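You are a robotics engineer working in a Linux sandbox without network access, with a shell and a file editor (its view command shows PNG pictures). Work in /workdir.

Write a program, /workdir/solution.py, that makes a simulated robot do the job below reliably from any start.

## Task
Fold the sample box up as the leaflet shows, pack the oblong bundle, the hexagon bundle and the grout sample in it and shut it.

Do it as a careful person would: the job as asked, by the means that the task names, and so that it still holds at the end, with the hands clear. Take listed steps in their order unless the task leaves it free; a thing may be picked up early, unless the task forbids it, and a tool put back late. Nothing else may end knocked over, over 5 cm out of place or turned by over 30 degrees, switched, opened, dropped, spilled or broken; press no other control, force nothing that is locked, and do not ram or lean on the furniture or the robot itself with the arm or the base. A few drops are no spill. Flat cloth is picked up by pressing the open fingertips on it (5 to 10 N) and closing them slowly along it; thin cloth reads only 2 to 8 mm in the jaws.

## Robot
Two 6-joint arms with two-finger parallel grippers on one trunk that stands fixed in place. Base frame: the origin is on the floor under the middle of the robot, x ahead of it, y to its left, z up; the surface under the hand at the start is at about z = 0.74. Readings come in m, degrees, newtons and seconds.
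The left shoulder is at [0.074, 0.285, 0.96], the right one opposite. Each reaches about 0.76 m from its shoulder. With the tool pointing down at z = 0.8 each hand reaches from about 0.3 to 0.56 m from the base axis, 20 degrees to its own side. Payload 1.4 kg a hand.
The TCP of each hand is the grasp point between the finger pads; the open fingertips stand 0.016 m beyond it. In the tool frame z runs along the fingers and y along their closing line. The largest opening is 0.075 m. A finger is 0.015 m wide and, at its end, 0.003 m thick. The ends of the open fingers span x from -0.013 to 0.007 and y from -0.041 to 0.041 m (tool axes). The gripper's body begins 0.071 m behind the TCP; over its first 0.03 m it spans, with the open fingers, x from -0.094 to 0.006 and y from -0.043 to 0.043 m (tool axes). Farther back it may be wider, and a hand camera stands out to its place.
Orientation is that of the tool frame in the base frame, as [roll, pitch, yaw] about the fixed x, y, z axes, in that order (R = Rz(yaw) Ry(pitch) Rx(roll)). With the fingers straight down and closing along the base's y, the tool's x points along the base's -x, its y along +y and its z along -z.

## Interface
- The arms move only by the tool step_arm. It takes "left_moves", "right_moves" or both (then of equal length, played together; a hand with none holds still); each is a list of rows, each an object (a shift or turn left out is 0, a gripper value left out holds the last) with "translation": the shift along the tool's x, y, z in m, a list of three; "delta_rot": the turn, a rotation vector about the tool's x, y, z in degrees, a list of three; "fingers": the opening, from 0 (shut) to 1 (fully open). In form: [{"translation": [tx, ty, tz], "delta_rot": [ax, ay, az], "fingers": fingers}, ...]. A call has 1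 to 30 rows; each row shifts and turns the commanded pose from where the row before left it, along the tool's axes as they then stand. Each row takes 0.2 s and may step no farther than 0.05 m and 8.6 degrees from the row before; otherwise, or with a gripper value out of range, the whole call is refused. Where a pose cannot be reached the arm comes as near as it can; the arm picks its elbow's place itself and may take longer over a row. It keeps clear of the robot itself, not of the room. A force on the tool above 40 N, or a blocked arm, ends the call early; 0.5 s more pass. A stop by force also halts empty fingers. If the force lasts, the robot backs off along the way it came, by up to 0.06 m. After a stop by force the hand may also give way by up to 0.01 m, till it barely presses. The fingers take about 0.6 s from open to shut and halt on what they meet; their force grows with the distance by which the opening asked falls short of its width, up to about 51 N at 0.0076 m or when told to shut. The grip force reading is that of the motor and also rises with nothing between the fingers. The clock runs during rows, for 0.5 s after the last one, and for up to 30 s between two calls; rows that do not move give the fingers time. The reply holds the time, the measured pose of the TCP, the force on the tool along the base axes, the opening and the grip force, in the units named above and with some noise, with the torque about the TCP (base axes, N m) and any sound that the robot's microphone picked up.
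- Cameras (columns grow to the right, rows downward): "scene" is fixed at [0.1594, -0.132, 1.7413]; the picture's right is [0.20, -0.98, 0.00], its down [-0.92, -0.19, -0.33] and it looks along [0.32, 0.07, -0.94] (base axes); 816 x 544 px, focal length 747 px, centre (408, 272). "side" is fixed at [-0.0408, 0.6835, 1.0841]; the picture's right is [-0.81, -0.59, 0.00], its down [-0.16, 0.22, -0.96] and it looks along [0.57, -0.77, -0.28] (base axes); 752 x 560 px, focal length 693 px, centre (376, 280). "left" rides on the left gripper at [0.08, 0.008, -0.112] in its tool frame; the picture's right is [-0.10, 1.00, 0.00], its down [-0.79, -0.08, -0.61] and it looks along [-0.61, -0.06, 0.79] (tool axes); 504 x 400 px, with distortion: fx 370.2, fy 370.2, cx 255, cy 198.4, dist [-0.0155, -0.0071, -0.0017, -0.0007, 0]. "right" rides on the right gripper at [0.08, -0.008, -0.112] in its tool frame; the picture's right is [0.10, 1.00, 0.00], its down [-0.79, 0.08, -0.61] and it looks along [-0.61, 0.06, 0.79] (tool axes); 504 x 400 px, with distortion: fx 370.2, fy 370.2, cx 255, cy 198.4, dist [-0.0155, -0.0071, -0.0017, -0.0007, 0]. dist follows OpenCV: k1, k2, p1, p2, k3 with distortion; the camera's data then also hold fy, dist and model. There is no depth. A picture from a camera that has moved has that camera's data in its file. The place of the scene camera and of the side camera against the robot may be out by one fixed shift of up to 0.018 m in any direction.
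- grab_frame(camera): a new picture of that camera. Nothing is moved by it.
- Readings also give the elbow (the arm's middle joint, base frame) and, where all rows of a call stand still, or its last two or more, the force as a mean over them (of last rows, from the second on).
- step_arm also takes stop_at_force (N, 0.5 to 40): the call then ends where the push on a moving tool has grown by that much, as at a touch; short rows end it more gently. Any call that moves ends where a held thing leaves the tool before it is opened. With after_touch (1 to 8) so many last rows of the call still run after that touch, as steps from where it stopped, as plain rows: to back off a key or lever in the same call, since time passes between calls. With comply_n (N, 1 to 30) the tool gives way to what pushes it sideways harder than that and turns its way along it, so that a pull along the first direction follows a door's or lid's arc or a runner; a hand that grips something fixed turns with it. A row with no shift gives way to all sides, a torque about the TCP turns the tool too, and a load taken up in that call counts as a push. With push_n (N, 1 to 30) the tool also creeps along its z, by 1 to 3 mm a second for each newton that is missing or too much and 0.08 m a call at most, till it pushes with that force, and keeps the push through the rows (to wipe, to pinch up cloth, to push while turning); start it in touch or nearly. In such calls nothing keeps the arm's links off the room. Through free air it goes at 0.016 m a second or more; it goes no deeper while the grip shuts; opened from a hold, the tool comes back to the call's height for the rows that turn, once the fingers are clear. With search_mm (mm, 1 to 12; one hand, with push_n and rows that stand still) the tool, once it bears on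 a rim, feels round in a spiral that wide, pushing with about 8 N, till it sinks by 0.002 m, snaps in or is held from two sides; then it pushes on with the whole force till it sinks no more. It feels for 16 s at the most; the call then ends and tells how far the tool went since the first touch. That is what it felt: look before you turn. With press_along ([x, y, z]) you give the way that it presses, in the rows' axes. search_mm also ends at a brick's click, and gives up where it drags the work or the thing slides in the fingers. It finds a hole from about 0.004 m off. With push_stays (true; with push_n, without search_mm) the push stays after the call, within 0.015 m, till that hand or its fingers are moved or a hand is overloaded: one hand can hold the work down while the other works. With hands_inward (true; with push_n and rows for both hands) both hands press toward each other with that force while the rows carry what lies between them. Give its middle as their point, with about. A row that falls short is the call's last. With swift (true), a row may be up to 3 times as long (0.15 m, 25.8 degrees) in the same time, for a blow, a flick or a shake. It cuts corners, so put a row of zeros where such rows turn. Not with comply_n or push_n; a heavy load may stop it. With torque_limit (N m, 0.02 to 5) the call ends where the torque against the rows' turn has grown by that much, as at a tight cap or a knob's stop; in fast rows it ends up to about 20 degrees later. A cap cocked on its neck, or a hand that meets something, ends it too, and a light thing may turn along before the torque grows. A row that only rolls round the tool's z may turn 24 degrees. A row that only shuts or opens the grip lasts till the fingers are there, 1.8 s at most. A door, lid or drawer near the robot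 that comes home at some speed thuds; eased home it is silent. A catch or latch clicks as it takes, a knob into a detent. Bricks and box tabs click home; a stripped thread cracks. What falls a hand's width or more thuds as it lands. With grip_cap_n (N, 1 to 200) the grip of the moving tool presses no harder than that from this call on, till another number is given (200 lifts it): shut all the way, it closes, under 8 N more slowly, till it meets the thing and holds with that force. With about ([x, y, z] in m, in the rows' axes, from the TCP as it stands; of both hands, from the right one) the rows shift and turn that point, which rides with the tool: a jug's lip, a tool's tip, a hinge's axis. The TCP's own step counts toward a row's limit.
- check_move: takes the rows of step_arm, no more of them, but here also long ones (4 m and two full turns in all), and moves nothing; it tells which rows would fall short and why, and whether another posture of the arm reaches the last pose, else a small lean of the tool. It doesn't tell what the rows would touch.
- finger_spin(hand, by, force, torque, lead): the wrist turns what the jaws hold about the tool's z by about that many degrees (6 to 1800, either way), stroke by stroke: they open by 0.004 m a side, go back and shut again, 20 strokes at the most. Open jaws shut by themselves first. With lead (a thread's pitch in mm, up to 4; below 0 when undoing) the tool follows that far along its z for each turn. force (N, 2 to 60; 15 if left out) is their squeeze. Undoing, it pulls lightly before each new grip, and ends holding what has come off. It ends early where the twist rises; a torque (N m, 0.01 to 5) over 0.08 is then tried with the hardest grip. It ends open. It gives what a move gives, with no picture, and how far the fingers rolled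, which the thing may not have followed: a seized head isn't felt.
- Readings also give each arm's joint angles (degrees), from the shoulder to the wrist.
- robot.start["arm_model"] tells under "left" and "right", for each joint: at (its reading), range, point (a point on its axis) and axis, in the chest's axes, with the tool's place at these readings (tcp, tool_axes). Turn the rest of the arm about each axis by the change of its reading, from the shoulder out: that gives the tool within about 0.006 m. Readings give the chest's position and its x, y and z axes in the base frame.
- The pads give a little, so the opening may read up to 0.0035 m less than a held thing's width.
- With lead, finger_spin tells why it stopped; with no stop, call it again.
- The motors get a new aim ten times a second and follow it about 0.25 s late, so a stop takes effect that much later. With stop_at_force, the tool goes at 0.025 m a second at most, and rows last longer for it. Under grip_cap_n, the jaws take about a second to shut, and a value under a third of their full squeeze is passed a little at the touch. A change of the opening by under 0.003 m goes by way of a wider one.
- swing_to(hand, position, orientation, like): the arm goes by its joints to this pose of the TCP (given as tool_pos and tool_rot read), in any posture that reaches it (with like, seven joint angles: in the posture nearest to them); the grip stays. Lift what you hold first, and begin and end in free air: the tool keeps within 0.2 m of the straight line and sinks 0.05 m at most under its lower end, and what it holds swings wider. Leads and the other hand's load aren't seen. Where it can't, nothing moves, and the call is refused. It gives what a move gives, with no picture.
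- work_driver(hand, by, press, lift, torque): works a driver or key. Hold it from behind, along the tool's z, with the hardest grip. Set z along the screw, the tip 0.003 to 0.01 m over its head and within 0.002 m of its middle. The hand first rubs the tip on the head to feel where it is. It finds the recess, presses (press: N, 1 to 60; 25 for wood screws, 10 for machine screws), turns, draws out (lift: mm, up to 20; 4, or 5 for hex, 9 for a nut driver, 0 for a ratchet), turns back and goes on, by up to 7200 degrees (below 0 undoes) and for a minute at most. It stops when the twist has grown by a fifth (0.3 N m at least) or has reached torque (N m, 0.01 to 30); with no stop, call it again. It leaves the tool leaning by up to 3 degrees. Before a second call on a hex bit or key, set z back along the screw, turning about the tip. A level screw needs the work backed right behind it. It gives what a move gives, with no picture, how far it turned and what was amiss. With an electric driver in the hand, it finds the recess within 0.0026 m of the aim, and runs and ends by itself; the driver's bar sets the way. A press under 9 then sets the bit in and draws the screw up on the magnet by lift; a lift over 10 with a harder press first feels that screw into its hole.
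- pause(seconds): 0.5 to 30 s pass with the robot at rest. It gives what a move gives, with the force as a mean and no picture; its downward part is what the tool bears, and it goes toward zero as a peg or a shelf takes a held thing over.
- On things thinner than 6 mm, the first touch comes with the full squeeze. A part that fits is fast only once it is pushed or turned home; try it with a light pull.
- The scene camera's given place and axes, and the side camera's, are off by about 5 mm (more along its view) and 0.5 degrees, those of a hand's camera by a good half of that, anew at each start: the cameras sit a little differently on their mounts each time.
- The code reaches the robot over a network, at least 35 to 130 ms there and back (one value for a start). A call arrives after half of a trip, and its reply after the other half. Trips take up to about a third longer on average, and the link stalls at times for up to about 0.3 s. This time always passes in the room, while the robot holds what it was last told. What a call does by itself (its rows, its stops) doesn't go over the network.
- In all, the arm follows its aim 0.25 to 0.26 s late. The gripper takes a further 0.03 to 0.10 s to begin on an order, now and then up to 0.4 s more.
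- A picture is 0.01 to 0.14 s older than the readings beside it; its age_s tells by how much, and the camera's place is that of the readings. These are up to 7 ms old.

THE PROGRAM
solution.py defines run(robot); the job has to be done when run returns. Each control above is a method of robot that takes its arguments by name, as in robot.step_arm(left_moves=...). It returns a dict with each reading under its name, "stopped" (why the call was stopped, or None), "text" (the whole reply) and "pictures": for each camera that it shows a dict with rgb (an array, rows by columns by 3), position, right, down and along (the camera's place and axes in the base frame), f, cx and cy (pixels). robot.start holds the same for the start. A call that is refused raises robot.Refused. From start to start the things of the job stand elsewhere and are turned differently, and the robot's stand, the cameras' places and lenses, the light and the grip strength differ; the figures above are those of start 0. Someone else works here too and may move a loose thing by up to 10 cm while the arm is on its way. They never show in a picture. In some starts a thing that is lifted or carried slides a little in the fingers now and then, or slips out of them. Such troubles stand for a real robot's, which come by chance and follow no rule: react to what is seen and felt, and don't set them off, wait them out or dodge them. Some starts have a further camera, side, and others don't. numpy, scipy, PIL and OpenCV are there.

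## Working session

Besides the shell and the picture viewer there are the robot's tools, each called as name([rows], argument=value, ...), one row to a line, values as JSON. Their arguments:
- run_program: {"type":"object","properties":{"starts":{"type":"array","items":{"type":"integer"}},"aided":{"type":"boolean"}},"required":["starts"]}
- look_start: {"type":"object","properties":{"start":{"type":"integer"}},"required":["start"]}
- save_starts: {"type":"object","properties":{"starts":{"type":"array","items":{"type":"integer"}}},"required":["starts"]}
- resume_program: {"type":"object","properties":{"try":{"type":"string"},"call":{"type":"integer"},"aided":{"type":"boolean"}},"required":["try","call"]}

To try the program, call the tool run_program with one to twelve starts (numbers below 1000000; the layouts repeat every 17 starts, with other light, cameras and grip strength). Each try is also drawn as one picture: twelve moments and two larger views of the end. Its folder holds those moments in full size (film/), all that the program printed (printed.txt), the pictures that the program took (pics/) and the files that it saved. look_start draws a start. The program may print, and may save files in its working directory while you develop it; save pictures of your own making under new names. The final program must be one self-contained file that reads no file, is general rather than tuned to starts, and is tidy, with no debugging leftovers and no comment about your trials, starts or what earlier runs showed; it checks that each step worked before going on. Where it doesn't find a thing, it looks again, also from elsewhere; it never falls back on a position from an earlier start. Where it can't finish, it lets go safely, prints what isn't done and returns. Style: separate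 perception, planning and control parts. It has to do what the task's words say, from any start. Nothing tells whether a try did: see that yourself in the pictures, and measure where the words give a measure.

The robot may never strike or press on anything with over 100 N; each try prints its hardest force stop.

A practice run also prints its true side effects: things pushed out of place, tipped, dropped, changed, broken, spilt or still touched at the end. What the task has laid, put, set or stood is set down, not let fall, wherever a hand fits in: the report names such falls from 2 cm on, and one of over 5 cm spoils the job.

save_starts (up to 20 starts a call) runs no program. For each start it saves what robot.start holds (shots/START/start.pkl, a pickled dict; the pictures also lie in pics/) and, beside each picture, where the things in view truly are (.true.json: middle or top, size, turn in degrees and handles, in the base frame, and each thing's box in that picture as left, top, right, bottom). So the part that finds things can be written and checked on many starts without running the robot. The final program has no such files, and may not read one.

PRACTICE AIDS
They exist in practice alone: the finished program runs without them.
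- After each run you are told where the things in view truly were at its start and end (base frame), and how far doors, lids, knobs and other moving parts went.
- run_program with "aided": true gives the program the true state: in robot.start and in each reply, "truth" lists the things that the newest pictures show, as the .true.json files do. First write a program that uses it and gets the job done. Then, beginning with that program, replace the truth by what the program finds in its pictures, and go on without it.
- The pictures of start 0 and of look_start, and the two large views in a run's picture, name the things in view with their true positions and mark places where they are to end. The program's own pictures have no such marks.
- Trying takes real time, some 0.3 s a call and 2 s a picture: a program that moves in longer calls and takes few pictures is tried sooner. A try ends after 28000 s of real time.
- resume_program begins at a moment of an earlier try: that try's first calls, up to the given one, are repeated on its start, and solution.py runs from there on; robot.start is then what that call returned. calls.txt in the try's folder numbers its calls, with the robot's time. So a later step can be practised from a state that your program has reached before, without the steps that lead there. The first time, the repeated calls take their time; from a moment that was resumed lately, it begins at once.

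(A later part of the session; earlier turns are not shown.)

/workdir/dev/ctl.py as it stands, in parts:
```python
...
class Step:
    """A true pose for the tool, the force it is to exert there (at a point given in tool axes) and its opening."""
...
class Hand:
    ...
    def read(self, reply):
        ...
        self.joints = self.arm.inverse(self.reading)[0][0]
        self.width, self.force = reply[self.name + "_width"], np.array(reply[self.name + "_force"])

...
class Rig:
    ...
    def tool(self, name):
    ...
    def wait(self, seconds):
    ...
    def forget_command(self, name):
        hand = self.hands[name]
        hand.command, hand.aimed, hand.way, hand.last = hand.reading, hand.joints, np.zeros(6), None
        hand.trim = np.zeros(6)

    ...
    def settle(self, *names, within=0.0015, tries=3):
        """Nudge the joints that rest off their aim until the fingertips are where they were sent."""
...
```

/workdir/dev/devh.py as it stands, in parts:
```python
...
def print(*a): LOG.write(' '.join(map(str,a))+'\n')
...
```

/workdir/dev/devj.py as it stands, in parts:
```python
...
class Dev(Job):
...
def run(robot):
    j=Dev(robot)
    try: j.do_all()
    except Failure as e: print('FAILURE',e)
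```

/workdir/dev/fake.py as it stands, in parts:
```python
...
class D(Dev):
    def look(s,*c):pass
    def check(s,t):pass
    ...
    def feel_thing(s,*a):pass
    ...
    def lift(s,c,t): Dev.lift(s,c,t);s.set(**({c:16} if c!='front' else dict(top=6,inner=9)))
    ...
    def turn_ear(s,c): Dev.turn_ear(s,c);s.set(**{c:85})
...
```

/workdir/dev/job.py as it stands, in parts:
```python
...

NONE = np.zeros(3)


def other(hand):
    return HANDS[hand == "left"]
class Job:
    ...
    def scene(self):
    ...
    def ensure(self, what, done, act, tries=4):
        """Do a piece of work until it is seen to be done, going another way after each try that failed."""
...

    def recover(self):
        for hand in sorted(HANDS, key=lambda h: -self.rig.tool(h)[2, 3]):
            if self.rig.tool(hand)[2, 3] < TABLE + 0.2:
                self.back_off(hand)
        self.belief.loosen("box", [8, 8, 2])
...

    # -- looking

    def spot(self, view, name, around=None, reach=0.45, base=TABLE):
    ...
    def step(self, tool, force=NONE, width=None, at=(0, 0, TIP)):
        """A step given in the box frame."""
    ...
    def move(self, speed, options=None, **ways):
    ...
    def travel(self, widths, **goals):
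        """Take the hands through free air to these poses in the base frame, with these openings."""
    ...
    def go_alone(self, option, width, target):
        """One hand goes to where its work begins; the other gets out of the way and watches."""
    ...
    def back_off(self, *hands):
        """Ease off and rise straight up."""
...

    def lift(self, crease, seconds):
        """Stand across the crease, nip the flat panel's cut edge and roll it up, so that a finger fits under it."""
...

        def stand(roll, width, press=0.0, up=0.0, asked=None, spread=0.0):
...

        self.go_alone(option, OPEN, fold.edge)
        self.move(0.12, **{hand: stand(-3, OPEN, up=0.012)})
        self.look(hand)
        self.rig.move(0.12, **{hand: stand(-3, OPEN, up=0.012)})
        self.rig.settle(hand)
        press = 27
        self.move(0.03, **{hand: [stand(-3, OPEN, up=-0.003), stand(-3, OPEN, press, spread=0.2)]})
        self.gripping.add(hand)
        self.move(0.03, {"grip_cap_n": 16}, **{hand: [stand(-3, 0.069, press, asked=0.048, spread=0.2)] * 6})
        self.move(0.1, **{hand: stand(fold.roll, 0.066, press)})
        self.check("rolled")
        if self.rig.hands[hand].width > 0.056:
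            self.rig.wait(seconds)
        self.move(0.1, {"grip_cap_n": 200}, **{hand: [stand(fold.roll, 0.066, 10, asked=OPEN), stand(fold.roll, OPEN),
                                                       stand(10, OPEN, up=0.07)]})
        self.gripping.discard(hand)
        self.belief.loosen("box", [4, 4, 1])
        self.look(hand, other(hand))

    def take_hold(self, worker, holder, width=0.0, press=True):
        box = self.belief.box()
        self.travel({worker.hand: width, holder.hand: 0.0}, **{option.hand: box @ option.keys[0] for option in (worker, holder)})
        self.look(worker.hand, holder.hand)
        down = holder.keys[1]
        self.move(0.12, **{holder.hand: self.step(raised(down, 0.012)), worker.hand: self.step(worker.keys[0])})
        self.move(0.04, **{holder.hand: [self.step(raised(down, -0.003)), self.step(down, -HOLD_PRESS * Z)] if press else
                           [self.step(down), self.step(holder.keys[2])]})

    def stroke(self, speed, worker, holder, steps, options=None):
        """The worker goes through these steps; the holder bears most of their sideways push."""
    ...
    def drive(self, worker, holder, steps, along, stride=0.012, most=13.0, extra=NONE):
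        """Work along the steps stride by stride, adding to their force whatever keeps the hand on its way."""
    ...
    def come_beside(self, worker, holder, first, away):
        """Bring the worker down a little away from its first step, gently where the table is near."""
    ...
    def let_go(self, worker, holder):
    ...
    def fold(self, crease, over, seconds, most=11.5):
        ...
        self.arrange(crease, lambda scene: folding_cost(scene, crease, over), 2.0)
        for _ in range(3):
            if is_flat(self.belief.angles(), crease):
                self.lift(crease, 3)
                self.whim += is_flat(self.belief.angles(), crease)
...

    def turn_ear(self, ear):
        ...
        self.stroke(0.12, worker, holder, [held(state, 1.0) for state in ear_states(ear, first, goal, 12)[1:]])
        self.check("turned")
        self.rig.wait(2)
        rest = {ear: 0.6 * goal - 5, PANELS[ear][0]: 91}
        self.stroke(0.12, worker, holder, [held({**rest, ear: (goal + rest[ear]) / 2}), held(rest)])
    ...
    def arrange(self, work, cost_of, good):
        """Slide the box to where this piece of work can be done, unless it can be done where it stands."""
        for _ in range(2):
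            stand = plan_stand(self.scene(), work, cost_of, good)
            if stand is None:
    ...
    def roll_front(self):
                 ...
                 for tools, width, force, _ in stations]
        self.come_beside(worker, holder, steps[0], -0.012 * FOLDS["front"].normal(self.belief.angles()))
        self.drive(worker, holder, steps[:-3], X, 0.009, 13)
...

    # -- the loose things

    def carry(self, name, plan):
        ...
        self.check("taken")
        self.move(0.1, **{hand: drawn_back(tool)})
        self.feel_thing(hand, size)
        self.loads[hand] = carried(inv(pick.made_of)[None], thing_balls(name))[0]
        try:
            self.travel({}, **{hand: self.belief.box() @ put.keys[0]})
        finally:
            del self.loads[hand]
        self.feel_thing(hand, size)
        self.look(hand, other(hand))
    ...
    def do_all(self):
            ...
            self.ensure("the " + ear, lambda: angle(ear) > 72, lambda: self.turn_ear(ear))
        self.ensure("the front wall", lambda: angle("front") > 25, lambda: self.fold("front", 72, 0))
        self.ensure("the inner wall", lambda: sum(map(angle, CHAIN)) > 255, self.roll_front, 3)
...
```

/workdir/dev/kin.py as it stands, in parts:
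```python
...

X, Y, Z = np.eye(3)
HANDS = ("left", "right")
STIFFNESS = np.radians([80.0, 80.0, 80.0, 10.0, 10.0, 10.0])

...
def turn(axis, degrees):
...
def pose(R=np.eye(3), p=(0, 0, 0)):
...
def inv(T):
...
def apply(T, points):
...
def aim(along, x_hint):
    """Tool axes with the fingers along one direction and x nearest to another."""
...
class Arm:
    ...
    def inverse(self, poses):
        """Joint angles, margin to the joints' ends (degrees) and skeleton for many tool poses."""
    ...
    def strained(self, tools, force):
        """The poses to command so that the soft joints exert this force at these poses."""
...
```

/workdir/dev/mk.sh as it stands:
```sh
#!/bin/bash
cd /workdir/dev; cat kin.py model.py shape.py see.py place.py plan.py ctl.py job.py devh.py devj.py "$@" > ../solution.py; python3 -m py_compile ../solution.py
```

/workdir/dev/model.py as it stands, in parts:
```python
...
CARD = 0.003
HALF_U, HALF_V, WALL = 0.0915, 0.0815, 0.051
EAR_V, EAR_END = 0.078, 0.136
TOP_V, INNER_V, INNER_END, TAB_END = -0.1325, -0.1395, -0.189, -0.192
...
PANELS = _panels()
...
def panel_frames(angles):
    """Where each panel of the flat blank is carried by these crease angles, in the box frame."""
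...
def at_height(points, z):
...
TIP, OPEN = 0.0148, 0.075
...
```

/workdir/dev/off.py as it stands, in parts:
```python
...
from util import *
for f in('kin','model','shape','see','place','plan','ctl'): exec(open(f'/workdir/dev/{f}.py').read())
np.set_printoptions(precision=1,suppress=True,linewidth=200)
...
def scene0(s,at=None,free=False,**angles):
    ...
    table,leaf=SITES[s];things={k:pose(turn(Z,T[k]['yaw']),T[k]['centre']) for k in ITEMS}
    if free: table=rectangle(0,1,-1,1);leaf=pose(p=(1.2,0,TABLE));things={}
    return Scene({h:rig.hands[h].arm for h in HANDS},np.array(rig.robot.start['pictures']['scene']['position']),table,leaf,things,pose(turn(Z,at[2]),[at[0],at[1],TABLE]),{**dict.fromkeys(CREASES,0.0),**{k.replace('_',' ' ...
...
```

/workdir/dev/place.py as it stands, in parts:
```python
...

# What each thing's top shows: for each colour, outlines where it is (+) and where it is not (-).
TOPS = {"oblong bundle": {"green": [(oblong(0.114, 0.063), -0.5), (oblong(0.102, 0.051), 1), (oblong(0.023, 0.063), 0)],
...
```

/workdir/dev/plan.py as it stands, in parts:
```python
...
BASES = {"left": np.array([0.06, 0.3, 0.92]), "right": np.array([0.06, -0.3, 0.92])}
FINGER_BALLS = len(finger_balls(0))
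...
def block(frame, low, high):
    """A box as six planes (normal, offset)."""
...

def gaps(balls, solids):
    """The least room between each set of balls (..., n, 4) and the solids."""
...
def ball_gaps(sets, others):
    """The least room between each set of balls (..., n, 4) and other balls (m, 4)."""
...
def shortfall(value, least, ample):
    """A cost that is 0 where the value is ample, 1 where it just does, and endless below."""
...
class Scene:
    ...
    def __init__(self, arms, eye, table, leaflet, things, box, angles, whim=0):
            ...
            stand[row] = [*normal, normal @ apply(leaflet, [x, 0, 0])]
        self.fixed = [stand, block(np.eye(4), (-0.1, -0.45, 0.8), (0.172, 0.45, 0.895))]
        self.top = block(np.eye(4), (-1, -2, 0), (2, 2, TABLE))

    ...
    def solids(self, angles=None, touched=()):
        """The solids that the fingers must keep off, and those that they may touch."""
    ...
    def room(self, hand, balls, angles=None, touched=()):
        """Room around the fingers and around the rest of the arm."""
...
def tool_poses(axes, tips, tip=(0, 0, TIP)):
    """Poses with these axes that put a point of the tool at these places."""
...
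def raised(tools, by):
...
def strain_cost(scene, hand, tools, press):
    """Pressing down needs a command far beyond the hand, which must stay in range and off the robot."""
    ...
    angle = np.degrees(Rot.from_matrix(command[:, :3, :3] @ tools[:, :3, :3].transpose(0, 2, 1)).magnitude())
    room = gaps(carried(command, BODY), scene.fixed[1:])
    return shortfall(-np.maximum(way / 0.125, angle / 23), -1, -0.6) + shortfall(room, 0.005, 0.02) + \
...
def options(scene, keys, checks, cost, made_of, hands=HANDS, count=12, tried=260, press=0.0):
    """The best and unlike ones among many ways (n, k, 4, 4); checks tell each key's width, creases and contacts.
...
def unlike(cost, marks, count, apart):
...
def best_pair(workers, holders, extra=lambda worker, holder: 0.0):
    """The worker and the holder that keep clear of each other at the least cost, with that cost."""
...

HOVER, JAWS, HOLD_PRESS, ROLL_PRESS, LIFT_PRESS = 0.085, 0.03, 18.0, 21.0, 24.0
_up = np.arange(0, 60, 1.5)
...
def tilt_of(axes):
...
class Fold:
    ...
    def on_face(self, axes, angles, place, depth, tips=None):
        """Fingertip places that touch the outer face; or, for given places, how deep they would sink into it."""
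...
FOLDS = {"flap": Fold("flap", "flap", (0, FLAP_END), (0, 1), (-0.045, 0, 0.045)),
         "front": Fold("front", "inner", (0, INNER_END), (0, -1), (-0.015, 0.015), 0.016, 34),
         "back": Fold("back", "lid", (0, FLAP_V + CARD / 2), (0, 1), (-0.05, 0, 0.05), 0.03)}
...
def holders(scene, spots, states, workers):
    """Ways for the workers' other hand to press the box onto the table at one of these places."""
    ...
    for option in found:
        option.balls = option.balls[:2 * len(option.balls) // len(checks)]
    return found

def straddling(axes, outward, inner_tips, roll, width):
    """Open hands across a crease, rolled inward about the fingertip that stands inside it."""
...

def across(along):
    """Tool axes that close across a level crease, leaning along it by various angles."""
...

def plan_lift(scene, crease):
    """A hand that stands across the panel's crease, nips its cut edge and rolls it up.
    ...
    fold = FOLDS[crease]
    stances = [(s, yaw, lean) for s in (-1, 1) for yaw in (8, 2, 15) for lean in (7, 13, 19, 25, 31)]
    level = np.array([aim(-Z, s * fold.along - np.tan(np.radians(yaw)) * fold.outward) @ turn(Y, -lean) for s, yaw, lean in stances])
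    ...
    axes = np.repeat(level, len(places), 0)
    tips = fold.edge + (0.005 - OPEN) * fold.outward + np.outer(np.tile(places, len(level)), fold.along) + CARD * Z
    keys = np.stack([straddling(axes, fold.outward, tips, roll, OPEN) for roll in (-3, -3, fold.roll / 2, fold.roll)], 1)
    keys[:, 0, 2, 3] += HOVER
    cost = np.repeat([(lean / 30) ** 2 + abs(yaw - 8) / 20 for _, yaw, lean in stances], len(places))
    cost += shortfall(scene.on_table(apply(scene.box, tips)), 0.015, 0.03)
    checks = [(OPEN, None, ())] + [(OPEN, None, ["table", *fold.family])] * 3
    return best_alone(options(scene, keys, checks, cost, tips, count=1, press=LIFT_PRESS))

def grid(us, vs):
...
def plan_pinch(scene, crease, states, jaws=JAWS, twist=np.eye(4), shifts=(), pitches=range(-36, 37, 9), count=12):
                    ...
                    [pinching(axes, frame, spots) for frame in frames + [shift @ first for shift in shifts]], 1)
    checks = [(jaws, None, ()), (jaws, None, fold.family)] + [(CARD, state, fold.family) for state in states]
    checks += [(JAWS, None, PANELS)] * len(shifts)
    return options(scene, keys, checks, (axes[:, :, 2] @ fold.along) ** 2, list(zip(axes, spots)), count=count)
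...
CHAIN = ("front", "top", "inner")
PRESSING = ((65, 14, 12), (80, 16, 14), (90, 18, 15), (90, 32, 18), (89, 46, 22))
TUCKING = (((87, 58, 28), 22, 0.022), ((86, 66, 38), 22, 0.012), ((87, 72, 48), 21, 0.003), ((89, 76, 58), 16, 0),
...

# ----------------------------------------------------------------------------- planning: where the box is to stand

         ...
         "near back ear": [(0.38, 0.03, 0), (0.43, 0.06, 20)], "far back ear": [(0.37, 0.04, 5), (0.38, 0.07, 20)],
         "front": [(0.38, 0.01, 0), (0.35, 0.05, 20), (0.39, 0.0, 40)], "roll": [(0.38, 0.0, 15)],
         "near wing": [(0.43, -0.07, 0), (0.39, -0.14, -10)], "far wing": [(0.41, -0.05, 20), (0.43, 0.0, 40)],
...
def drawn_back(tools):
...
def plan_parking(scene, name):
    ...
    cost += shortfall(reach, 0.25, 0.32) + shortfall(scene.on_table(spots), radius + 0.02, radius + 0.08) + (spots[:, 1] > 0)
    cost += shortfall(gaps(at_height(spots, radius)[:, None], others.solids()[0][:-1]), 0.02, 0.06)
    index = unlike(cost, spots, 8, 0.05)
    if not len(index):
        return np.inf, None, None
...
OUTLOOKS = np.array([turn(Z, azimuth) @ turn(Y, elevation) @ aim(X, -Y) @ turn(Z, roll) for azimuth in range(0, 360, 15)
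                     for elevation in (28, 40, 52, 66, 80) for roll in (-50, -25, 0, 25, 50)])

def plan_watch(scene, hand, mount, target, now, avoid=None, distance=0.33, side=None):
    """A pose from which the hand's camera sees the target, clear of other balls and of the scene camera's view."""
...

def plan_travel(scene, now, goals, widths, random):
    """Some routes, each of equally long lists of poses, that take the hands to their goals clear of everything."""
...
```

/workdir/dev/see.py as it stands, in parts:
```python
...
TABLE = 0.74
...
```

```bash
cd /workdir; cp -r dev /tmp/dev_bak_036; python3 - <<'E'
import re
def sub(f,a,b,n=1):
    s=open('/workdir/dev/'+f).read();assert s.count(a)>=1,(f,a);open('/workdir/dev/'+f,'w').write(s.replace(a,b) if n==0 else s.replace(a,b,n))
# walls
sub('place.py','''# What each thing's top shows''','''def find_corner(table):
    """The pose of the corner in which the table stands: one wall lies beyond its x, the other before its y."""
    rim = np.concatenate([np.linspace(a, b, int(np.linalg.norm(b - a) / 0.01) + 1, endpoint=False)
                          for a, b in zip(table, np.roll(table, -1, 0))])

    def fit(yaw):
        x, y = (rim @ turn(Z, yaw)[:2, :2]).T
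        support = np.exp(-(np.min([x.max() - x, y - y.min(), x - x.min()], 0) / 0.012) ** 2).sum()
        return support, pose(turn(Z, yaw), turn(Z, yaw) @ [x.max(), y.min(), TABLE])

    return max(map(fit, range(-30, 56)), key=lambda found: found[0])[1]


# What each thing's top shows''')
sub('plan.py','''        self.fixed = [stand, block(np.eye(4), (-0.1, -0.45, 0.8), (0.172, 0.45, 0.895))]
''','''        corner = find_corner(table)
        self.walls = [block(corner, (-0.015, -2, -1), (2, 3, 2)), block(corner, (-3, -2, -1), (2, 0.02, 2))]
        self.fixed = [stand, block(np.eye(4), (-0.1, -0.45, 0.8), (0.172, 0.45, 0.895)), *self.walls]
''')
sub('plan.py','''    room = gaps(carried(command, BODY), scene.fixed[1:])''','''    room = gaps(carried(command, BODY), [TRUNK])''')
sub('plan.py','''def gaps(balls, solids):''','''TRUNK = block(np.eye(4), (-0.1, -0.45, 0), (0.172, 0.45, 0.895))


def gaps(balls, solids):''')
sub('plan.py','''        option.balls = option.balls[:2 * len(option.balls) // len(checks)]
''','''        strained = scene.arms[option.hand].strained(scene.box @ option.keys[1:2], -HOLD_PRESS * Z)
        option.balls = np.vstack([option.balls[:2 * len(option.balls) // len(checks)],
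                                  scene.balls(option.hand, strained, 0)[0, FINGER_BALLS:]])
''')
sub('plan.py','''for lean in (7, 13, 19, 25, 31)]''','''for lean in (7, 13, 19, 25, 31, 0, -7, -14)]''')
sub('plan.py','''cost = np.repeat([(lean / 30) ** 2 + abs(yaw - 8) / 20 for''','''cost = np.repeat([(lean / 30) ** 2 + abs(yaw - 8) / 20 + 0.9 * (lean <= 0) for''')
sub('plan.py','''    checks = [(jaws, None, ()), (jaws, None, fold.family)] + [(CARD, state, fold.family) for state in states]
''','''    met = [crease] + [name for name in fold.family if scene.angles[name] < 20]
    checks = [(jaws, None, ()), (jaws, None, met)] + [(CARD, state, met) for state in states]
''')
sub('plan.py','''    cost += shortfall(gaps(at_height(spots, radius)[:, None], others.solids()[0][:-1]), 0.02, 0.06)
''','''    cost += shortfall(gaps(at_height(spots, radius)[:, None], others.solids()[0][:-1]), 0.02, 0.06)
    cost += shortfall(gaps(at_height(spots, 0)[:, None], scene.walls), 0.07, 0.11)
''')
# rest poses
s=open('/workdir/dev/plan.py').read()
a=s.index('def plan_watch');b=s.index('def plan_travel')
s=s[:a]+'''def plan_watch(scene, hand, mount, target, now, avoid=None, distance=0.33):
    """A pose from which the hand's camera sees the target, clear of other balls and of the scene camera's view;
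    failing that, one in which the hand is just out of the way."""
    scales, own = np.repeat([0.8, 1.0, 1.25, 1.5, 1.8], len(OUTLOOKS)), np.sign(BASES[hand][1])
    axes = np.tile(OUTLOOKS, (5, 1, 1))
    watching = tool_poses(axes, target - distance * scales[:, None] * axes[:, :, 2], (0, 0, 0)) @ inv(mount)
    resting = np.array([pose(turn(Z, yaw) @ aim(-Z, -X), (x, own * y, z)) for yaw in (-45, 0, 45) for x in (0.26, 0.33, 0.4)
                        for y in (0.2, 0.27, 0.34, 0.45, 0.55) for z in (0.9, 1.0, 1.08)])
    sight = np.array([[*(target + s * (scene.eye - target)), 0.1 * (1 - s)] for s in np.arange(0.1, 0.6, 0.06)])
    for tools, cost in ((watching, np.abs(scales - 1)), (resting, 0.0)):
        joints, margin, skeleton = scene.arms[hand].inverse(tools)
        cost = cost + shortfall(margin, 8, 25) + np.abs(joints - scene.arms[hand].inverse(now)[0]).max(1) / 150
        cost += shortfall(tools[:, 2, 3] - TABLE, 0.075, 0.12) + (tilt_of(tools) / 60) ** 2
        cost += shortfall(tools[:, 0, 3], 0.22, 0.28) + shortfall(tools[:, 1, 3] * own, -0.02, 0.1)
        cost += shortfall(gaps(arm_balls(skeleton), scene.walls), 0.015, 0.03)
        index = unlike(cost, np.column_stack([(tools @ mount)[:, :3, 3], tools[:, :3, 3]]), 250, 0.05)
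        if not len(index):
            continue
        balls = scene.balls(hand, tools[index], OPEN)
        cost = cost[index] + shortfall(np.minimum(*scene.room(hand, balls)), 0.015, 0.05)
        cost += np.clip(-ball_gaps(balls[:, FINGER_BALLS:], sight) / 0.1, 0, None)
        if avoid is not None:
            cost += 6 * shortfall(ball_gaps(balls[:, FINGER_BALLS - 8:], avoid[::2]), 0.04, 0.18)
        if np.isfinite(cost.min()):
            return tools[index[cost.argmin()]]
    return None


'''+s[b:]
# the roll
a=s.index('PRESSING = ');b=s.index('# ----------------------------------------------------------------------------- planning: where the box')
s=s[:a]+'''ROLL_LEAN, RAIL, ROLL = 22, np.array([-0.09, 0, -0.07]), {"near": 0.019, "rail": True}
PRESSING = ((65, 14, 12), (80, 18, 13), (90, 22, 14), (90, 45, 15), (90, 68, 17))
# The creases' angles, the hand's lean, the slack of its outer finger, and how far the inner one has slid on.
TUCKING = (((89, 85, 20), 22, 0.014, 0), ((89, 85, 36), 22, 0.006, 0.15), ((89, 84, 50), 20, 0.001, 0.37),
           ((90, 83, 62), 14, 0, 0.63), ((90, 82, 74), 8, 0, 0.85), ((90, 81, 88), 2, 0, 1), ((90, 80, 98), 0, 0, 1))


def roll_stations(level, place, start):
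    """Stations (poses, opening, force, creases): the leading fingertip presses the inner wall over the ears, close to
    its crease so that the top strip bends first, then slides down it while the other finger backs the front wall."""
    fold, first, tucking = FOLDS["front"], [start[name] for name in CHAIN], []
    curled = start["inner"] > 45
    near = 0.03 if curled else ROLL["near"]
    for angles, lean, slack, slid in TUCKING:
        state, reach = {**start, **dict(zip(CHAIN, angles))}, near + slid * (0.038 - near)
        frames, closing, slope = panel_frames(state), turn(X, lean) @ Y, np.radians(sum(angles) - 180)
        tips = apply(frames["inner"], [0, INNER_V - reach, 0] + np.outer(place, X))
        from_knee, normal = tips[0] - apply(frames["front"], [0, TOP_V, 0]), frames["front"][:3, 2]
        width = max(from_knee @ closing, from_knee @ normal / (closing @ normal)) + slack * (not curled)
        force = np.array([0, 2.5 - 2 * slid, -0.22 / reach * (np.cos(slope) + 0.5 * np.sin(slope))])
        tucking.append((straddling(level, fold.outward, tips, -lean, width), width, force, state))
    leaning, width, leading = turn(X, ROLL_LEAN) @ level, OPEN if curled else tucking[0][1], []
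    aside = np.sign(leaning[:, 1:2, 1]) * leaning[:, :, 1] * width / 2
    if curled:
        for share in np.linspace(0, 1, 5):
            state = {**start, "front": start["front"] + share * (90 - start["front"])}
            frame = panel_frames(state)["front"]
            tips = apply(frame, [0, TOP_V + 0.012, 0] + np.outer(place, X))
            tips[:, 1] = np.minimum(tips[:, 1], apply(frame, [0, TOP_V, 0])[1] + 0.002)
            leading.append((tool_poses(leaning, tips + aside), width, 4.5 * share * Y, state))
        return leading + [station for station in tucking if sum(station[3][name] for name in CHAIN) > 100 + sum(first[1:])]
    for angles in (first, *(angles for angles in PRESSING if sum(angles) > sum(first) + 6)):
        state = {**start, **dict(zip(CHAIN, angles))}
        force = (fold.normal(state) - 0.2 * Z + 0.15 * Y) * np.clip((sum(angles) - sum(first)) / 12, 0, 0.2 / (near + 0.007))
        force *= np.clip((sum(angles) - 60) / 85, 0.45, 1)
        tips = fold.on_face(leaning, state, place, INNER_V - INNER_END - near)
        leading.append((tool_poses(leaning, tips - aside), width, force, state))
    return leading + tucking


def plan_roll(scene):
    """A worker that rolls the front wall, leaning so that its body comes to bear on the wall's ridge, and a holder."""
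    fold = FOLDS["front"]
    stances = [(s, pitch, s * place) for s in (-1, 1) for pitch in (21, 24, 27) for place in (0.04, 0.05, 0.06)] if ROLL["rail"] else \\
        [(s, pitch, place) for s in (-1, 1) for pitch in range(-35, 15, 7) for place in (-0.015, 0, 0.015)]
    level = np.array([aim(-Z, s * X) @ turn(Y, pitch) for s, pitch, _ in stances])
    place = np.array([place for *_, place in stances])
    stations = roll_stations(level, place, scene.angles)
    stations = [stations[i] for i in (0, 0, 2, 4, 6, -4, -1, -1)]
    keys = np.stack([tools for tools, *_ in stations], 1)
    keys[:, :2, :3, 3] -= 0.012 * fold.normal(scene.angles) * [1, 1, scene.angles["inner"] < 45]
    keys[:, :, 2, 3] += [0.045, 0, 0, 0, 0, 0.012, 0.03, 0.03]
    touched = [*fold.family, "near front ear", "far front ear"]
    checks = [(stations[0][1], None, ())] + [(width, state, touched) for _, width, _, state in stations[1:]]
    workers = options(scene, keys, checks, (tilt_of(level) / 60) ** 2, list(zip(level, place)), press=ROLL_PRESS)
    spots = grid((-0.045, -0.02, 0, 0.02, 0.045), (0.02, 0.04, 0.055))
    held = holders(scene, spots, [stations[1][3], stations[4][3]], workers)
    return best_pair(workers, held, lambda worker, holder: float(shortfall(-abs(holder.made_of[0] - worker.made_of[1]), -0.11, -0.03)))


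'''+s[b:]
a=s.index('def across(along)');b=s.index('def plan_lift')
s=s[:a]+s[b:]
open('/workdir/dev/plan.py','w').write(s)
sub('ctl.py','''hand.command, hand.aimed, hand.way, hand.last = hand.reading, hand.joints, np.zeros(6), None''','''hand.command, hand.aimed, hand.way, hand.last = hand.reading, hand.joints, np.zeros(6), Step(self.tool(name))''')
E
cat > /tmp/r.py <<'E'
exec(open('/workdir/dev/off.py').read())
up=dict(near=88,far=88,near_front_ear=88,far_front_ear=88,near_back_ear=88,far_back_ear=88)
for rail in (True,False):
  ROLL['rail']=rail
  for ch in (dict(front=33,top=7,inner=15),dict(front=35,top=30,inner=75)):
    print(rail,ch)
    for yaw in (-15,0,15,30,45):
        print(yaw,end=': ')
        for x in (.33,.38,.43):
            for y in (-.04,.04,.12):
                sc=scene0(9,(x,y,yaw),True,**up,**ch);c,w,h=plan_roll(sc)
                print('%4.1f%s'%(c,w.hand[0] if w else ' '),end=' ')
            print('|',end='')
        print()
E
sed -i 's/table=rectangle(0,1,-1,1)/table=rectangle(0.1,1,-.6,1)/' dev/off.py; time python3 /tmp/r.py
```

```text
True {'front': 33, 'top': 7, 'inner': 15}
-15:  inf   inf   inf  | inf   inf   inf  | inf   inf   inf  |
0:  inf   inf   inf  | inf   inf   inf  | inf   inf   inf  |
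15:  inf   inf   inf  | inf   inf   inf  | inf   inf   inf  |
30:  inf   inf   inf  | inf   inf   inf  | inf   inf   inf  |
45:  inf   inf   inf  | inf   inf   inf  | inf   inf   inf  |
True {'front': 35, 'top': 30, 'inner': 75}
-15:  inf   inf   inf  | inf   inf   inf  | inf   inf   inf  |
0:  inf   inf   inf  | inf   inf   inf  | inf   inf   inf  |
15:  inf   inf   inf  | inf   inf   inf  | inf   inf   inf  |
30:  inf   inf   inf  | inf   inf   inf  | inf   inf   inf  |
45:  inf   inf   inf  | inf   inf   inf  | inf   inf   inf  |
False {'front': 33, 'top': 7, 'inner': 15}
-15:  2.0r  2.1r  1.7r | 1.3r  1.7r  2.1r | 1.5r  1.5r  1.9r |
0:  1.1r  1.5r  1.8r | 1.2r  1.2r  1.3r | 1.5r  1.2r  inf  |
15:  1.1r  1.1r  1.1r | 1.5r  1.1r  1.5r | 1.5r  1.3r  inf  |
30:  1.3r  1.4r  1.3r | 1.5r  1.6r  inf  | inf   inf   inf  |
45:  1.6r  1.4r  inf  | 2.6r  inf   inf  | inf   inf   inf  |
False {'front': 35, 'top': 30, 'inner': 75}
-15:  1.5r  1.1r  1.2r | 0.9r  1.1r  1.5r | 1.4r  1.0r  1.5r |
0:  0.8r  1.1r  1.5r | 0.8r  1.1r  1.7r | 1.0r  0.8r  1.2r |
15:  0.8r  0.8r  1.3r | 1.8r  0.8r  1.2r | 0.9r  0.9r  0.9r |
30:  1.0r  0.9r  0.7r | 1.2r  1.3r  0.9r | 1.0r  0.8r  1.4r |
45:  1.1r  1.0r  0.9r | 2.0r  1.7r  2.1r | 1.5r  2.0r  inf  |
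real	1m59.950s
user	2m14.212s
sys	0m6.852s
```

```bash
cd /workdir; cat > /tmp/r.py <<'E'
exec(open('/workdir/dev/off.py').read())
up=dict(near=88,far=88,near_front_ear=88,far_front_ear=88,near_back_ear=88,far_back_ear=88)
def dbg(scene, keys, checks, cost, made_of, hands=HANDS, count=12, tried=260, press=0.0):
    for i in (4,13):
      for hand in hands:
        tools=scene.box@keys[i];q,m,_=scene.arms[hand].inverse(tools)
        r=np.array([np.array(scene.room(hand,scene.balls(hand,tools[k:k+1],w),a,t))[:,0] for k,(w,a,t) in enumerate(checks)])*1000
        print(i,hand,'margin',m.round(),'strain',strain_cost(scene,hand,tools[-1:],press),'fing',r[:,0].round(),'rest',r[:,1].round())
    return []
options=dbg
holders=lambda *a:[]
for at in ((.35,0,0),(.38,0,15)):
    sc=scene0(9,at,True,**up,front=33,top=7,inner=15);plan_roll(sc)
E
python3 /tmp/r.py
```

```text
4 left margin [-92. -91. -54. -43. -39. -23. -10. -10.] strain [inf] fing [ 1. 14. 37. 36. 30. 31. 36. 36.] rest [23. -0. 10. 23.  9.  8. 18. 18.]
4 right margin [26. 34. 29. 31. 34. 30. 20. 20.] strain [0.] fing [ 1. 14. 37. 36. 30. 31. 36. 36.] rest [25. -0. 10. 26.  9.  8. 18. 18.]
13 left margin [-41. -40.  -0.  -2.  -2.  -4.  -5.  -5.] strain [inf] fing [ 1. 14. 37. 36. 30. 31. 36. 36.] rest [24. -0. 10. 26.  9.  8. 18. 18.]
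13 right margin [-39. -39. -25. -21. -20. -20. -20. -20.] strain [inf] fing [ 1. 14. 37. 36. 30. 31. 36. 36.] rest [25. -0. 10. 26.  9.  8. 18. 18.]
4 left margin [-111. -110.  -71.  -58.  -54.  -36.  -15.  -15.] strain [inf] fing [ 1. 14. 37. 36. 30. 31. 36. 36.] rest [23. -0. 10. 23.  9.  8. 18. 18.]
4 right margin [ 4. 10.  8.  9. 12. 11.  5.  5.] strain [0.] fing [ 1. 14. 37. 36. 30. 31. 36. 36.] rest [25. -0. 10. 26.  9.  8. 18. 18.]
13 left margin [-74. -73. -29. -14. -10.   7.   6.   6.] strain [inf] fing [ 1. 14. 37. 36. 30. 31. 36. 36.] rest [24. -0. 10. 24.  9.  8. 18. 18.]
13 right margin [-58. -58. -45. -41. -41. -40. -42. -42.] strain [inf] fing [ 1. 14. 37. 36. 30. 31. 36. 36.] rest [25. -0. 10. 26.  9.  8. 18. 18.]
```

```bash
cd /workdir; python3 - <<'E'
s=open('/workdir/dev/plan.py').read()
a=s.index('def roll_stations');b=s.index('# ----------------------------------------------------------------------------- planning: where the box')
s=s[:a]+'''def roll_stations(level, place, start):
    """Stations (poses, opening, force, creases): the leading fingertip presses the inner wall over the ears, close to
    its crease so that the top strip bends first, then slides down it while the other finger backs the front wall."""
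    fold, first, tucking = FOLDS["front"], [start[name] for name in CHAIN], []
    curled, upright = start["inner"] > 45, level @ turn(Y, -20 * ROLL["rail"])
    near = 0.03 if curled else ROLL["near"]
    for angles, lean, slack, slid in TUCKING:
        state, reach = {**start, **dict(zip(CHAIN, angles))}, near + slid * (0.038 - near)
        frames, closing, slope = panel_frames(state), turn(X, lean) @ Y, np.radians(sum(angles) - 180)
        tips = apply(frames["inner"], [0, INNER_V - reach, 0] + np.outer(place, X))
        from_knee, normal = tips[0] - apply(frames["front"], [0, TOP_V, 0]), frames["front"][:3, 2]
        width = max(from_knee @ closing, from_knee @ normal / (closing @ normal)) + slack * (not curled)
        force = np.array([0, 2.5 - 2 * slid, -0.22 / reach * (np.cos(slope) + 0.5 * np.sin(slope))])
        axes = upright @ turn(Y, 14 * slid * ROLL["rail"])
        tucking.append((straddling(axes, fold.outward, tips, -lean, width), width, force, state))
    leaning, width, leading = turn(X, ROLL_LEAN) @ upright, OPEN if curled else tucking[0][1], []
    aside = np.sign(leaning[:, 1:2, 1]) * leaning[:, :, 1] * width / 2
    if curled:
        for share in np.linspace(0, 1, 5):
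            state = {**start, "front": start["front"] + share * (90 - start["front"])}
            frame = panel_frames(state)["front"]
            tips = apply(frame, [0, TOP_V + 0.012, 0] + np.outer(place, X))
            tips[:, 1] = np.minimum(tips[:, 1], apply(frame, [0, TOP_V, 0])[1] + 0.002)
            leading.append((tool_poses(leaning, tips + aside), width, 4.5 * share * Y, state))
        return leading + [station for station in tucking if sum(station[3][name] for name in CHAIN) > 100 + sum(first[1:])]
    for angles in (first, *(angles for angles in PRESSING if sum(angles) > sum(first) + 6)):
        state = {**start, **dict(zip(CHAIN, angles))}
        force = (fold.normal(state) - 0.2 * Z + 0.15 * Y) * np.clip((sum(angles) - sum(first)) / 12, 0, 0.2 / (near + 0.007))
        force *= np.clip((sum(angles) - 60) / 85, 0.45, 1)
        tips = fold.on_face(leaning, state, place, INNER_V - INNER_END - near)
        leading.append((tool_poses(leaning, tips - aside), width, force, state))
    return leading + tucking


def bearing(level, place):
    """Hands that straddle the rolled wall with their body's rail on its ridge."""
    rail = np.outer(place + level[:, 0] @ (RAIL - TIP * Z), X) + [0, -EAR_V, WALL + CARD]
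    return tool_poses(level, rail, RAIL)


def plan_roll(scene):
    """A worker that rolls the front wall and ends up bearing on its ridge, and a holder."""
    fold = FOLDS["front"]
    stances = [(s, pitch, s * place) for s in (-1, 1) for pitch in (21, 24, 27) for place in (0.04, 0.05, 0.06)] if ROLL["rail"] else \\
        [(s, pitch, place) for s in (-1, 1) for pitch in range(-35, 15, 7) for place in (-0.015, 0, 0.015)]
    level = np.array([aim(-Z, s * X) @ turn(Y, pitch) for s, pitch, _ in stances])
    place = np.array([place for *_, place in stances])
    stations = roll_stations(level, place, scene.angles)
    stations = [stations[i] for i in (0, 0, 2, 4, 6, -4, -1, -1)]
    keys = np.stack([tools for tools, *_ in stations], 1)
    if ROLL["rail"]:
        keys[:, -1] = bearing(level, place)
    keys[:, :, :3, 3] += [(0, -0.034, 0.045), (0, -0.014, 0), NONE, NONE, NONE, 0.005 * Z, 0.015 * Z, 0.04 * Z]
    touched = [*fold.family, "near front ear", "far front ear"]
    checks = [(stations[0][1], None, ())] + [(width, state, touched) for _, width, _, state in stations[1:]]
    workers = options(scene, keys, checks, (tilt_of(level) / 60) ** 2, list(zip(level, place)), press=ROLL_PRESS)
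    spots = grid((-0.045, -0.02, 0, 0.02, 0.045), (0.02, 0.04, 0.055))
    held = holders(scene, spots, [stations[1][3], stations[4][3]], workers)
    return best_pair(workers, held, lambda worker, holder: float(shortfall(-abs(holder.made_of[0] - worker.made_of[1]), -0.11, -0.03)))


'''+s[b:]
open('/workdir/dev/plan.py','w').write(s)
s=open('/workdir/dev/kin.py').read().replace('X, Y, Z = np.eye(3)\n','X, Y, Z = np.eye(3)\nNONE = np.zeros(3)\n');open('/workdir/dev/kin.py','w').write(s)
s=open('/workdir/dev/job.py').read().replace('NONE = np.zeros(3)\n\n\n','');open('/workdir/dev/job.py','w').write(s)
E
cat > /tmp/r.py <<'E'
exec(open('/workdir/dev/off.py').read())
up=dict(near=88,far=88,near_front_ear=88,far_front_ear=88,near_back_ear=88,far_back_ear=88)
for rail in (True,):
  ROLL['rail']=rail
  for ch in (dict(front=33,top=7,inner=15),dict(front=35,top=30,inner=75)):
    print(rail,ch)
    for yaw in (-15,0,15,30):
        print(yaw,end=': ')
        for x in (.33,.38,.43):
            for y in (-.08,0,.08):
                sc=scene0(9,(x,y,yaw),True,**up,**ch);c,w,h=plan_roll(sc)
                print('%4.1f%s'%(c,w.hand[0] if w else ' '),end=' ')
            print('|',end='')
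        print()
E
time python3 /tmp/r.py
```

```text
True {'front': 33, 'top': 7, 'inner': 15}
-15:  inf   inf   inf  | 1.5r  1.1r  1.1r | 1.3r  0.9r  1.7r |
0:  0.6r  0.9r  1.4r | 1.2r  0.8r  1.1r | 0.8r  1.1r  inf  |
15:  0.5r  0.9r  1.3r | 0.9r  1.1r  inf  | 1.1r  inf   inf  |
30:  1.4r  1.4r  inf  | 1.3r  1.6r  inf  | inf   inf   inf  |
True {'front': 35, 'top': 30, 'inner': 75}
-15:  inf   inf   inf  | 1.9r  1.7r  inf  | 2.0r  1.6r  2.2r |
0:  1.8r  1.7r  2.0r | 1.9r  1.8r  2.4r | 1.8r  2.1r  inf  |
15:  1.3r  2.5r  3.2r | 1.4r  1.8r  inf  | 1.8r  inf   inf  |
30:  3.2r  1.7r  inf  | 1.8r  2.7r  inf  | inf   inf   inf  |
real	0m47.244s
user	0m58.288s
sys	0m2.410s
```

```bash
cd /workdir; for d in runs/036_*; do awk -v d=${d:9} '/rolled/{w=$6; getline; while($0 !~ /LOOK/) getline; a=$0; getline; b=$0; n=split(b,x,")"); print d,w,x[n]}' $d/log.txt; done | sed -E 's/ (nfe|nbe|ffe|fbe)=[-0-9/]+//g; s/=[-0-9]+\//=/g' | cut -c1-80; grep -n -B1 -A14 'PLAN 69' runs/036_start9/log.txt | cut -c1-200 | head -30
```

```text
start0 w=49.6  far=11
start0 w=62.2  far=23
start0 w=64.1  near=18 far=87
start0 w=46.9  near=90 far=87
start1 w=52.9  near=6
start1 w=61.3  near=21
start1 w=61.0  near=94 far=16
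start1 w=47.5  near=91 far=88
start12 w=53.9  near=4
start12 w=50.6  near=19
start12 w=48.3  near=94
start12 w=47.9  near=94 far=3
start12 w=52.7  near=94 far=18
start3 w=49.0  
start3 w=54.2  near=4
start3 w=62.5  near=20
start3 w=54.7  near=85
start3 w=51.2  near=85
start3 w=64.5  near=85 far=17
start8 w=57.8  near=7
start8 w=59.7  near=21
start8 w=53.7  near=92 far=2
start8 w=57.3  near=92 far=18
start9 w=50.8  near=2
start9 w=64.5  near=19
start9 w=50.9  near=87
start9 w=64.4  near=87 far=17
start9 w=60.8  top=4 inner=9 near=88 far=89
start9 w=58.4  top=5 inner=20 near=88 far=89
35-69 LOOK right ok [428.4  -5.7   8.9] ([0.43, 0.0], 9.0, 0) near=19/19
36:PLAN 69 near 2.07 r c=0.85 at=-55.0 tilt=32 az=-135 x=-105 | l c=0.47 at=[ 25. -25.   3.] tilt=24 az=90 x=125
37-72 LOOK right ok [427.3  -6.6   8.7] ([0.43, 0.0], 9.0, 0) near=19/19
38-73 LOOK left ok [427.4  -7.1   8.7] ([0.43, 0.0], 9.0, 0) near=19/19
39-  CHECK 85 over near=51 0 l: w=0.0 miss=[ 5. -0.  2.] r: w=0.0 miss=[4. 4. 1.]
40-  CHECK 117 over near=50 0 l: w=0.0 miss=[ 1. -3.  3.] r: w=0.0 miss=[ 7. 11.  4.]
41-122 LOOK right ok [426.6  -7.6   8.3] ([0.431, 0.001], 9.0, 0) near=50/50
42-123 LOOK left ok [426.8  -8.3   8.3] ([0.431, 0.001], 9.0, 0) near=50/50
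43-PLAN 123 near 1.62 r c=0.60 at=0.0 tilt=24 az=-135 x=-85 | l c=0.39 at=[25. 30.  3.] tilt=24 az=60 x=95
44-126 LOOK right ok [426.3  -8.5   8.3] ([0.431, 0.001], 9.0, 0) near=50/50
45-127 LOOK left ok [426.6  -8.7   8.3] ([0.431, 0.001], 9.0, 0) near=50/50
46-  CHECK 150 over near=145 nbe=-24 nfe=-24 0 l: w=0.0 miss=[5. 1. 3.] r: w=0.0 miss=[10.  4. -1.]
47-155 LOOK right ok [426.8  -7.2   8.1] ([0.431, 0.001], 9.0, 0) near=88/88 nfe=-16/-16 nbe=-16/-16
48-156 LOOK left ok [426.9  -7.3   8.2] ([0.431, 0.001], 9.0, 0) near=88/88 nfe=-16/-16 nbe=-16/-16
49-157 LOOK scene ok [428.3  -6.    8.7] ([0.431, 0.001], 9.0, 0) near=88/88 nfe=-16/-16 nbe=-16/-16
50-DONE the near side 157 t=241 near=88 nfe=-15 nbe=-15
```

```bash
cd /workdir; python3 - <<'E'
def sub(f,a,b,n=1):
    s=open('/workdir/dev/'+f).read();assert s.count(a)>=1,(f,a);open('/workdir/dev/'+f,'w').write(s.replace(a,b) if n==0 else s.replace(a,b,n))
def between(f,a,b,new):
    s=open('/workdir/dev/'+f).read();i=s.index(a);j=s.index(b,i);open('/workdir/dev/'+f,'w').write(s[:i]+new+s[j:])
sub('ctl.py','''self.width, self.force = reply[self.name + "_width"], np.array(reply[self.name + "_force"])''','''self.width, self.squeeze = reply[self.name + "_width"], reply[self.name + "_finger_force"]
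        self.force = np.array(reply[self.name + "_force"])''')
sub('plan.py','"roll": [(0.38, 0.0, 15)]','"roll": [(0.36, -0.02, 5), (0.34, -0.02, 20)]')
sub('plan.py','(0.005 - OPEN) * fold.outward','(0.006 - OPEN) * fold.outward')
between('job.py','''        self.go_alone(option, OPEN, fold.edge)''','''    def take_hold''','''        self.go_alone(option, OPEN, fold.edge)
        wanted = 2 if crease == "front" else 1
        for attempt in range(5):
            self.move(0.12, **{hand: stand(-3, OPEN, up=0.014)})
            if attempt % 2 == 0:
                self.look(hand)
                self.move(0.12, **{hand: stand(-3, OPEN, up=0.014)})
            self.rig.settle(hand)
            self.move(0.03, **{hand: [stand(-3, OPEN, up=-0.003), stand(-3, OPEN, NIP_PRESS, spread=0.2)]})
            self.gripping.add(hand)
            self.move(0.03, {"grip_cap_n": 16}, **{hand: [stand(-3, 0.069, NIP_PRESS, asked=0.048, spread=0.2)] * 6})
            rolled = stand(fold.roll, 0.066, NIP_PRESS)
            self.move(0.1, **{hand: [rolled] * 3})
            self.check("rolled")
            if self.rig.hands[hand].width > 0.0495 and self.rig.hands[hand].squeeze > 2.5:
                self.rig.wait(3)
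                wanted -= 1
            self.move(0.1, {"grip_cap_n": 200}, **{hand: [stand(fold.roll, 0.066, 10, asked=OPEN), stand(fold.roll, OPEN),
                                                           stand(10, OPEN, up=0.012 if wanted else 0.07)]})
            self.gripping.discard(hand)
            self.belief.loosen("box", [2, 2, 0.7])
            if not wanted:
                break
        else:
            self.back_off(hand)
        self.look(hand, other(hand))

''')
sub('job.py','def lift(self, crease, seconds):','def lift(self, crease):')
sub('job.py','self.lift(crease, 3)','self.lift(crease)')
sub('job.py','''        for _ in range(3):
            if is_flat''','''        for _ in range(2):
            if is_flat''')
sub('plan.py','LIFT_PRESS = 0.085, 0.03, 18.0, 21.0, 24.0','NIP_PRESS = 0.085, 0.03, 18.0, 23.0, 27.0')
sub('plan.py','press=LIFT_PRESS','press=NIP_PRESS - 2')
sub('job.py','''        self.check("turned")
        self.rig.wait(2)''','''        self.check("turned")
        self.rig.wait(7)''')
sub('job.py','rest = {ear: 0.6 * goal - 5, PANELS[ear][0]: 91}','rest = {ear: 0.6 * goal - 1, PANELS[ear][0]: 90}')
between('job.py','''        self.come_beside(worker, holder, steps[0], -0.012 * FOLDS["front"]''','''    # -- the loose things''','''        self.come_beside(worker, holder, steps[0], -0.014 * Y)
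        self.watch = CHAIN + ("near", "far")
        self.drive(worker, holder, steps[:-2], X, 0.009, 20)
        self.watch = ()
        self.check("tucked")
        clicks, nipped = self.rig.clicks, steps[-1].tool
        self.gripping.add(worker.hand)
        self.stroke(0.06, worker, holder, [Step(nipped, -3 * Z, fingers=0.0105 / OPEN)] * 3)
        self.check("closed")
        if ROLL["rail"]:
            ridge = bearing(level[None], np.array([place]))[0]
            self.stroke(0.06, worker, holder, [self.step(raised(ridge, 0.008), -2 * Z, at=RAIL)])
            self.check("above")
            for press in (16, 24, 30):
                if self.rig.clicks < clicks + 2:
                    self.stroke(0.04, worker, holder, [self.step(ridge, -press * Z, 0.0105, RAIL)] * 3)
                    self.check("borne")
                    self.stroke(0.04, worker, holder, [self.step(ridge, -press * Z, 0, RAIL)] * 3)
                    self.check("squeezed")
        else:
            for press in (3, 14):
                self.stroke(0.05, worker, holder, [Step(nipped, -press * Z, fingers=0)] * 3)
                self.check("squeezed")
        self.stroke(0.08, worker, holder, [Step(self.rig.hands[worker.hand].last.tool, fingers=0.03 / OPEN)] * 3)
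        self.gripping.discard(worker.hand)
        self.let_go(worker, holder)

''')
# setting a load down after trouble
sub('job.py','''    def recover(self):
''','''    def recover(self):
        for hand in list(self.loads):
            self.set_down(hand)
''')
sub('job.py','''    # -- looking
''','''    def set_down(self, hand):
        """Lower what a hand carries straight down till it stands, and let it go."""
        tool, load = self.rig.tool(hand), self.loads.pop(hand)
        balls = carried(tool[None], load)[0]
        down = raised(tool, TABLE - (balls[:, 2] - balls[:, 3]).min())
        self.rig.move(0.04, {"stop_at_force": 12}, **{hand: Step(down, -3 * Z)})
        self.back_off(hand)

    # -- looking
''')
between('job.py','''        self.move(0.1, **{hand: drawn_back(tool)})
        self.feel_thing''','''        self.look(hand, other(hand))
        self.move(0.1, **{hand: self.step(put.keys[0])})''','''        self.feel_thing(hand, size)
        self.loads[hand] = carried(inv(pick.made_of)[None], thing_balls(name))[0]
        self.move(0.1, **{hand: drawn_back(tool)})
        self.feel_thing(hand, size)
        self.travel({}, **{hand: self.belief.box() @ put.keys[0]})
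        self.feel_thing(hand, size)
''')
sub('job.py','''        self.gripping.discard(hand)
        self.things[name] = self.belief.box() @ put.made_of''','''        self.gripping.discard(hand)
        del self.loads[hand]
        self.things[name] = self.belief.box() @ put.made_of''')
sub('job.py','''        self.ensure("the front wall",''','''        for ear in ("near front ear", "far front ear"):
            self.ensure("the " + ear, lambda: angle(ear) > 78, lambda: self.turn_ear(ear))
        self.ensure("the front wall",''')
sub('devj.py','''    j=Dev(robot)
''','''    k=int(os.getcwd().split('start')[-1]) if 'start' in os.getcwd() else 0
    ROLL.update(rail=k//17%3!=1,near=0.03 if k//17%3==2 else 0.019);print('VARIANT',ROLL)
    j=Dev(robot)
''')
E
cat dev/fake.py | head -45; dev/mk.sh; timeout 500 python3 dev/fake.py 0 2>&1 | tail -5; grep -e DONE -e FAIL -e '^the' /tmp/dry/log.txt | cut -c1-60 | tail -22
```

```text
# dry run of solution.py with an ideal robot (no contacts, no pictures): finds crashes
import sys,os;os.makedirs('/tmp/dry',exist_ok=True);os.chdir('/tmp/dry');sys.path.insert(0,'/workdir/dev')
from util import start,truth
exec(open('/workdir/solution.py').read())
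S=int(sys.argv[1])
class Fake:
    class Refused(Exception):pass
    def __init__(s):
        s.start=start(S);s.r={k:v for k,v in s.start.items() if k!='pictures'};s.r.update(text='time_s: 0',stopped=None,pictures={})
        s.T={h:pose(Rot.from_euler('xyz',s.r[h+'_tool_rot'],degrees=True).as_matrix(),s.r[h+'_tool_pos']) for h in HANDS}
    def step_arm(s,**kw):
        for h in HANDS:
            for r in kw.get(h+'_moves',[]):
                assert np.linalg.norm(r['translation'])<=.05 and np.linalg.norm(r['delta_rot'])<=8.6
                s.T[h]=s.T[h]@pose(Rot.from_rotvec(r['delta_rot'],degrees=True).as_matrix(),r['translation']);s.r[h+'_width']=max(r['fingers']*OPEN,s.min)
            H=J.rig.hands[h];T=H.arm.forward(H.aimed)
            s.r[h+'_tool_pos']=T[:3,3];s.r[h+'_tool_rot']=Rot.from_matrix(T[:3,:3]).as_euler('xyz',degrees=True)
        s.r['time_s']+=.5+.2*len(kw.get('left_moves') or kw.get('right_moves'));return s.r
    min=0
    def check_move(s,**kw): return dict(text='time_s: 0')
    def pause(s,seconds): s.r['time_s']+=seconds;return s.r
    def grab_frame(s,camera): return dict(text='time_s: 0',pictures=s.start['pictures'])
class D(Dev):
    def look(s,*c):pass
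    def check(s,t):pass
    def trace(s,*a):pass
    def spot(s,v,n,*a):
        if n not in s.things: t=truth(S)[n];s.things[n]=pose(turn(Z,t['yaw']),t['centre'])
        return True
    def feel_thing(s,*a):pass
    def set(s,**k):
        for a,v in k.items(): s.belief.reset(a,v,.3)
    def lift(s,c,t): Dev.lift(s,c,t);s.set(**({c:16} if c!='front' else dict(top=6,inner=9)))
    def fold(s,c,o,*a): Dev.fold(s,c,o,*a);s.set(**{c:{'near':87,'far':87,'front':33,'back':48}.get(c,100)})
    def turn_ear(s,c): Dev.turn_ear(s,c);s.set(**{c:85})
    def roll_front(s): Dev.roll_front(s);s.set(front=90,top=81,inner=98)
    def lift_lid(s): Dev.lift_lid(s);s.set(back=16,lid=2)
    def shut(s): Dev.shut(s);s.set(back=90,lid=90)
J=D(Fake())
try: J.do_all()
except Failure as e: print('FAILURE',e)
  File "/workdir/dev/fake.py", line 34, in fold
    def fold(s,c,o,*a): Dev.fold(s,c,o,*a);s.set(**{c:{'near':87,'far':87,'front':33,'back':48}.get(c,100)})
                        ~~~~~~~~^^^^^^^^^^
  File "<string>", line 1968, in fold
TypeError: D.lift() missing 1 required positional argument: 't'
DONE moving the samples aside 28 t=35 
DONE the near side 28 t=35 
```

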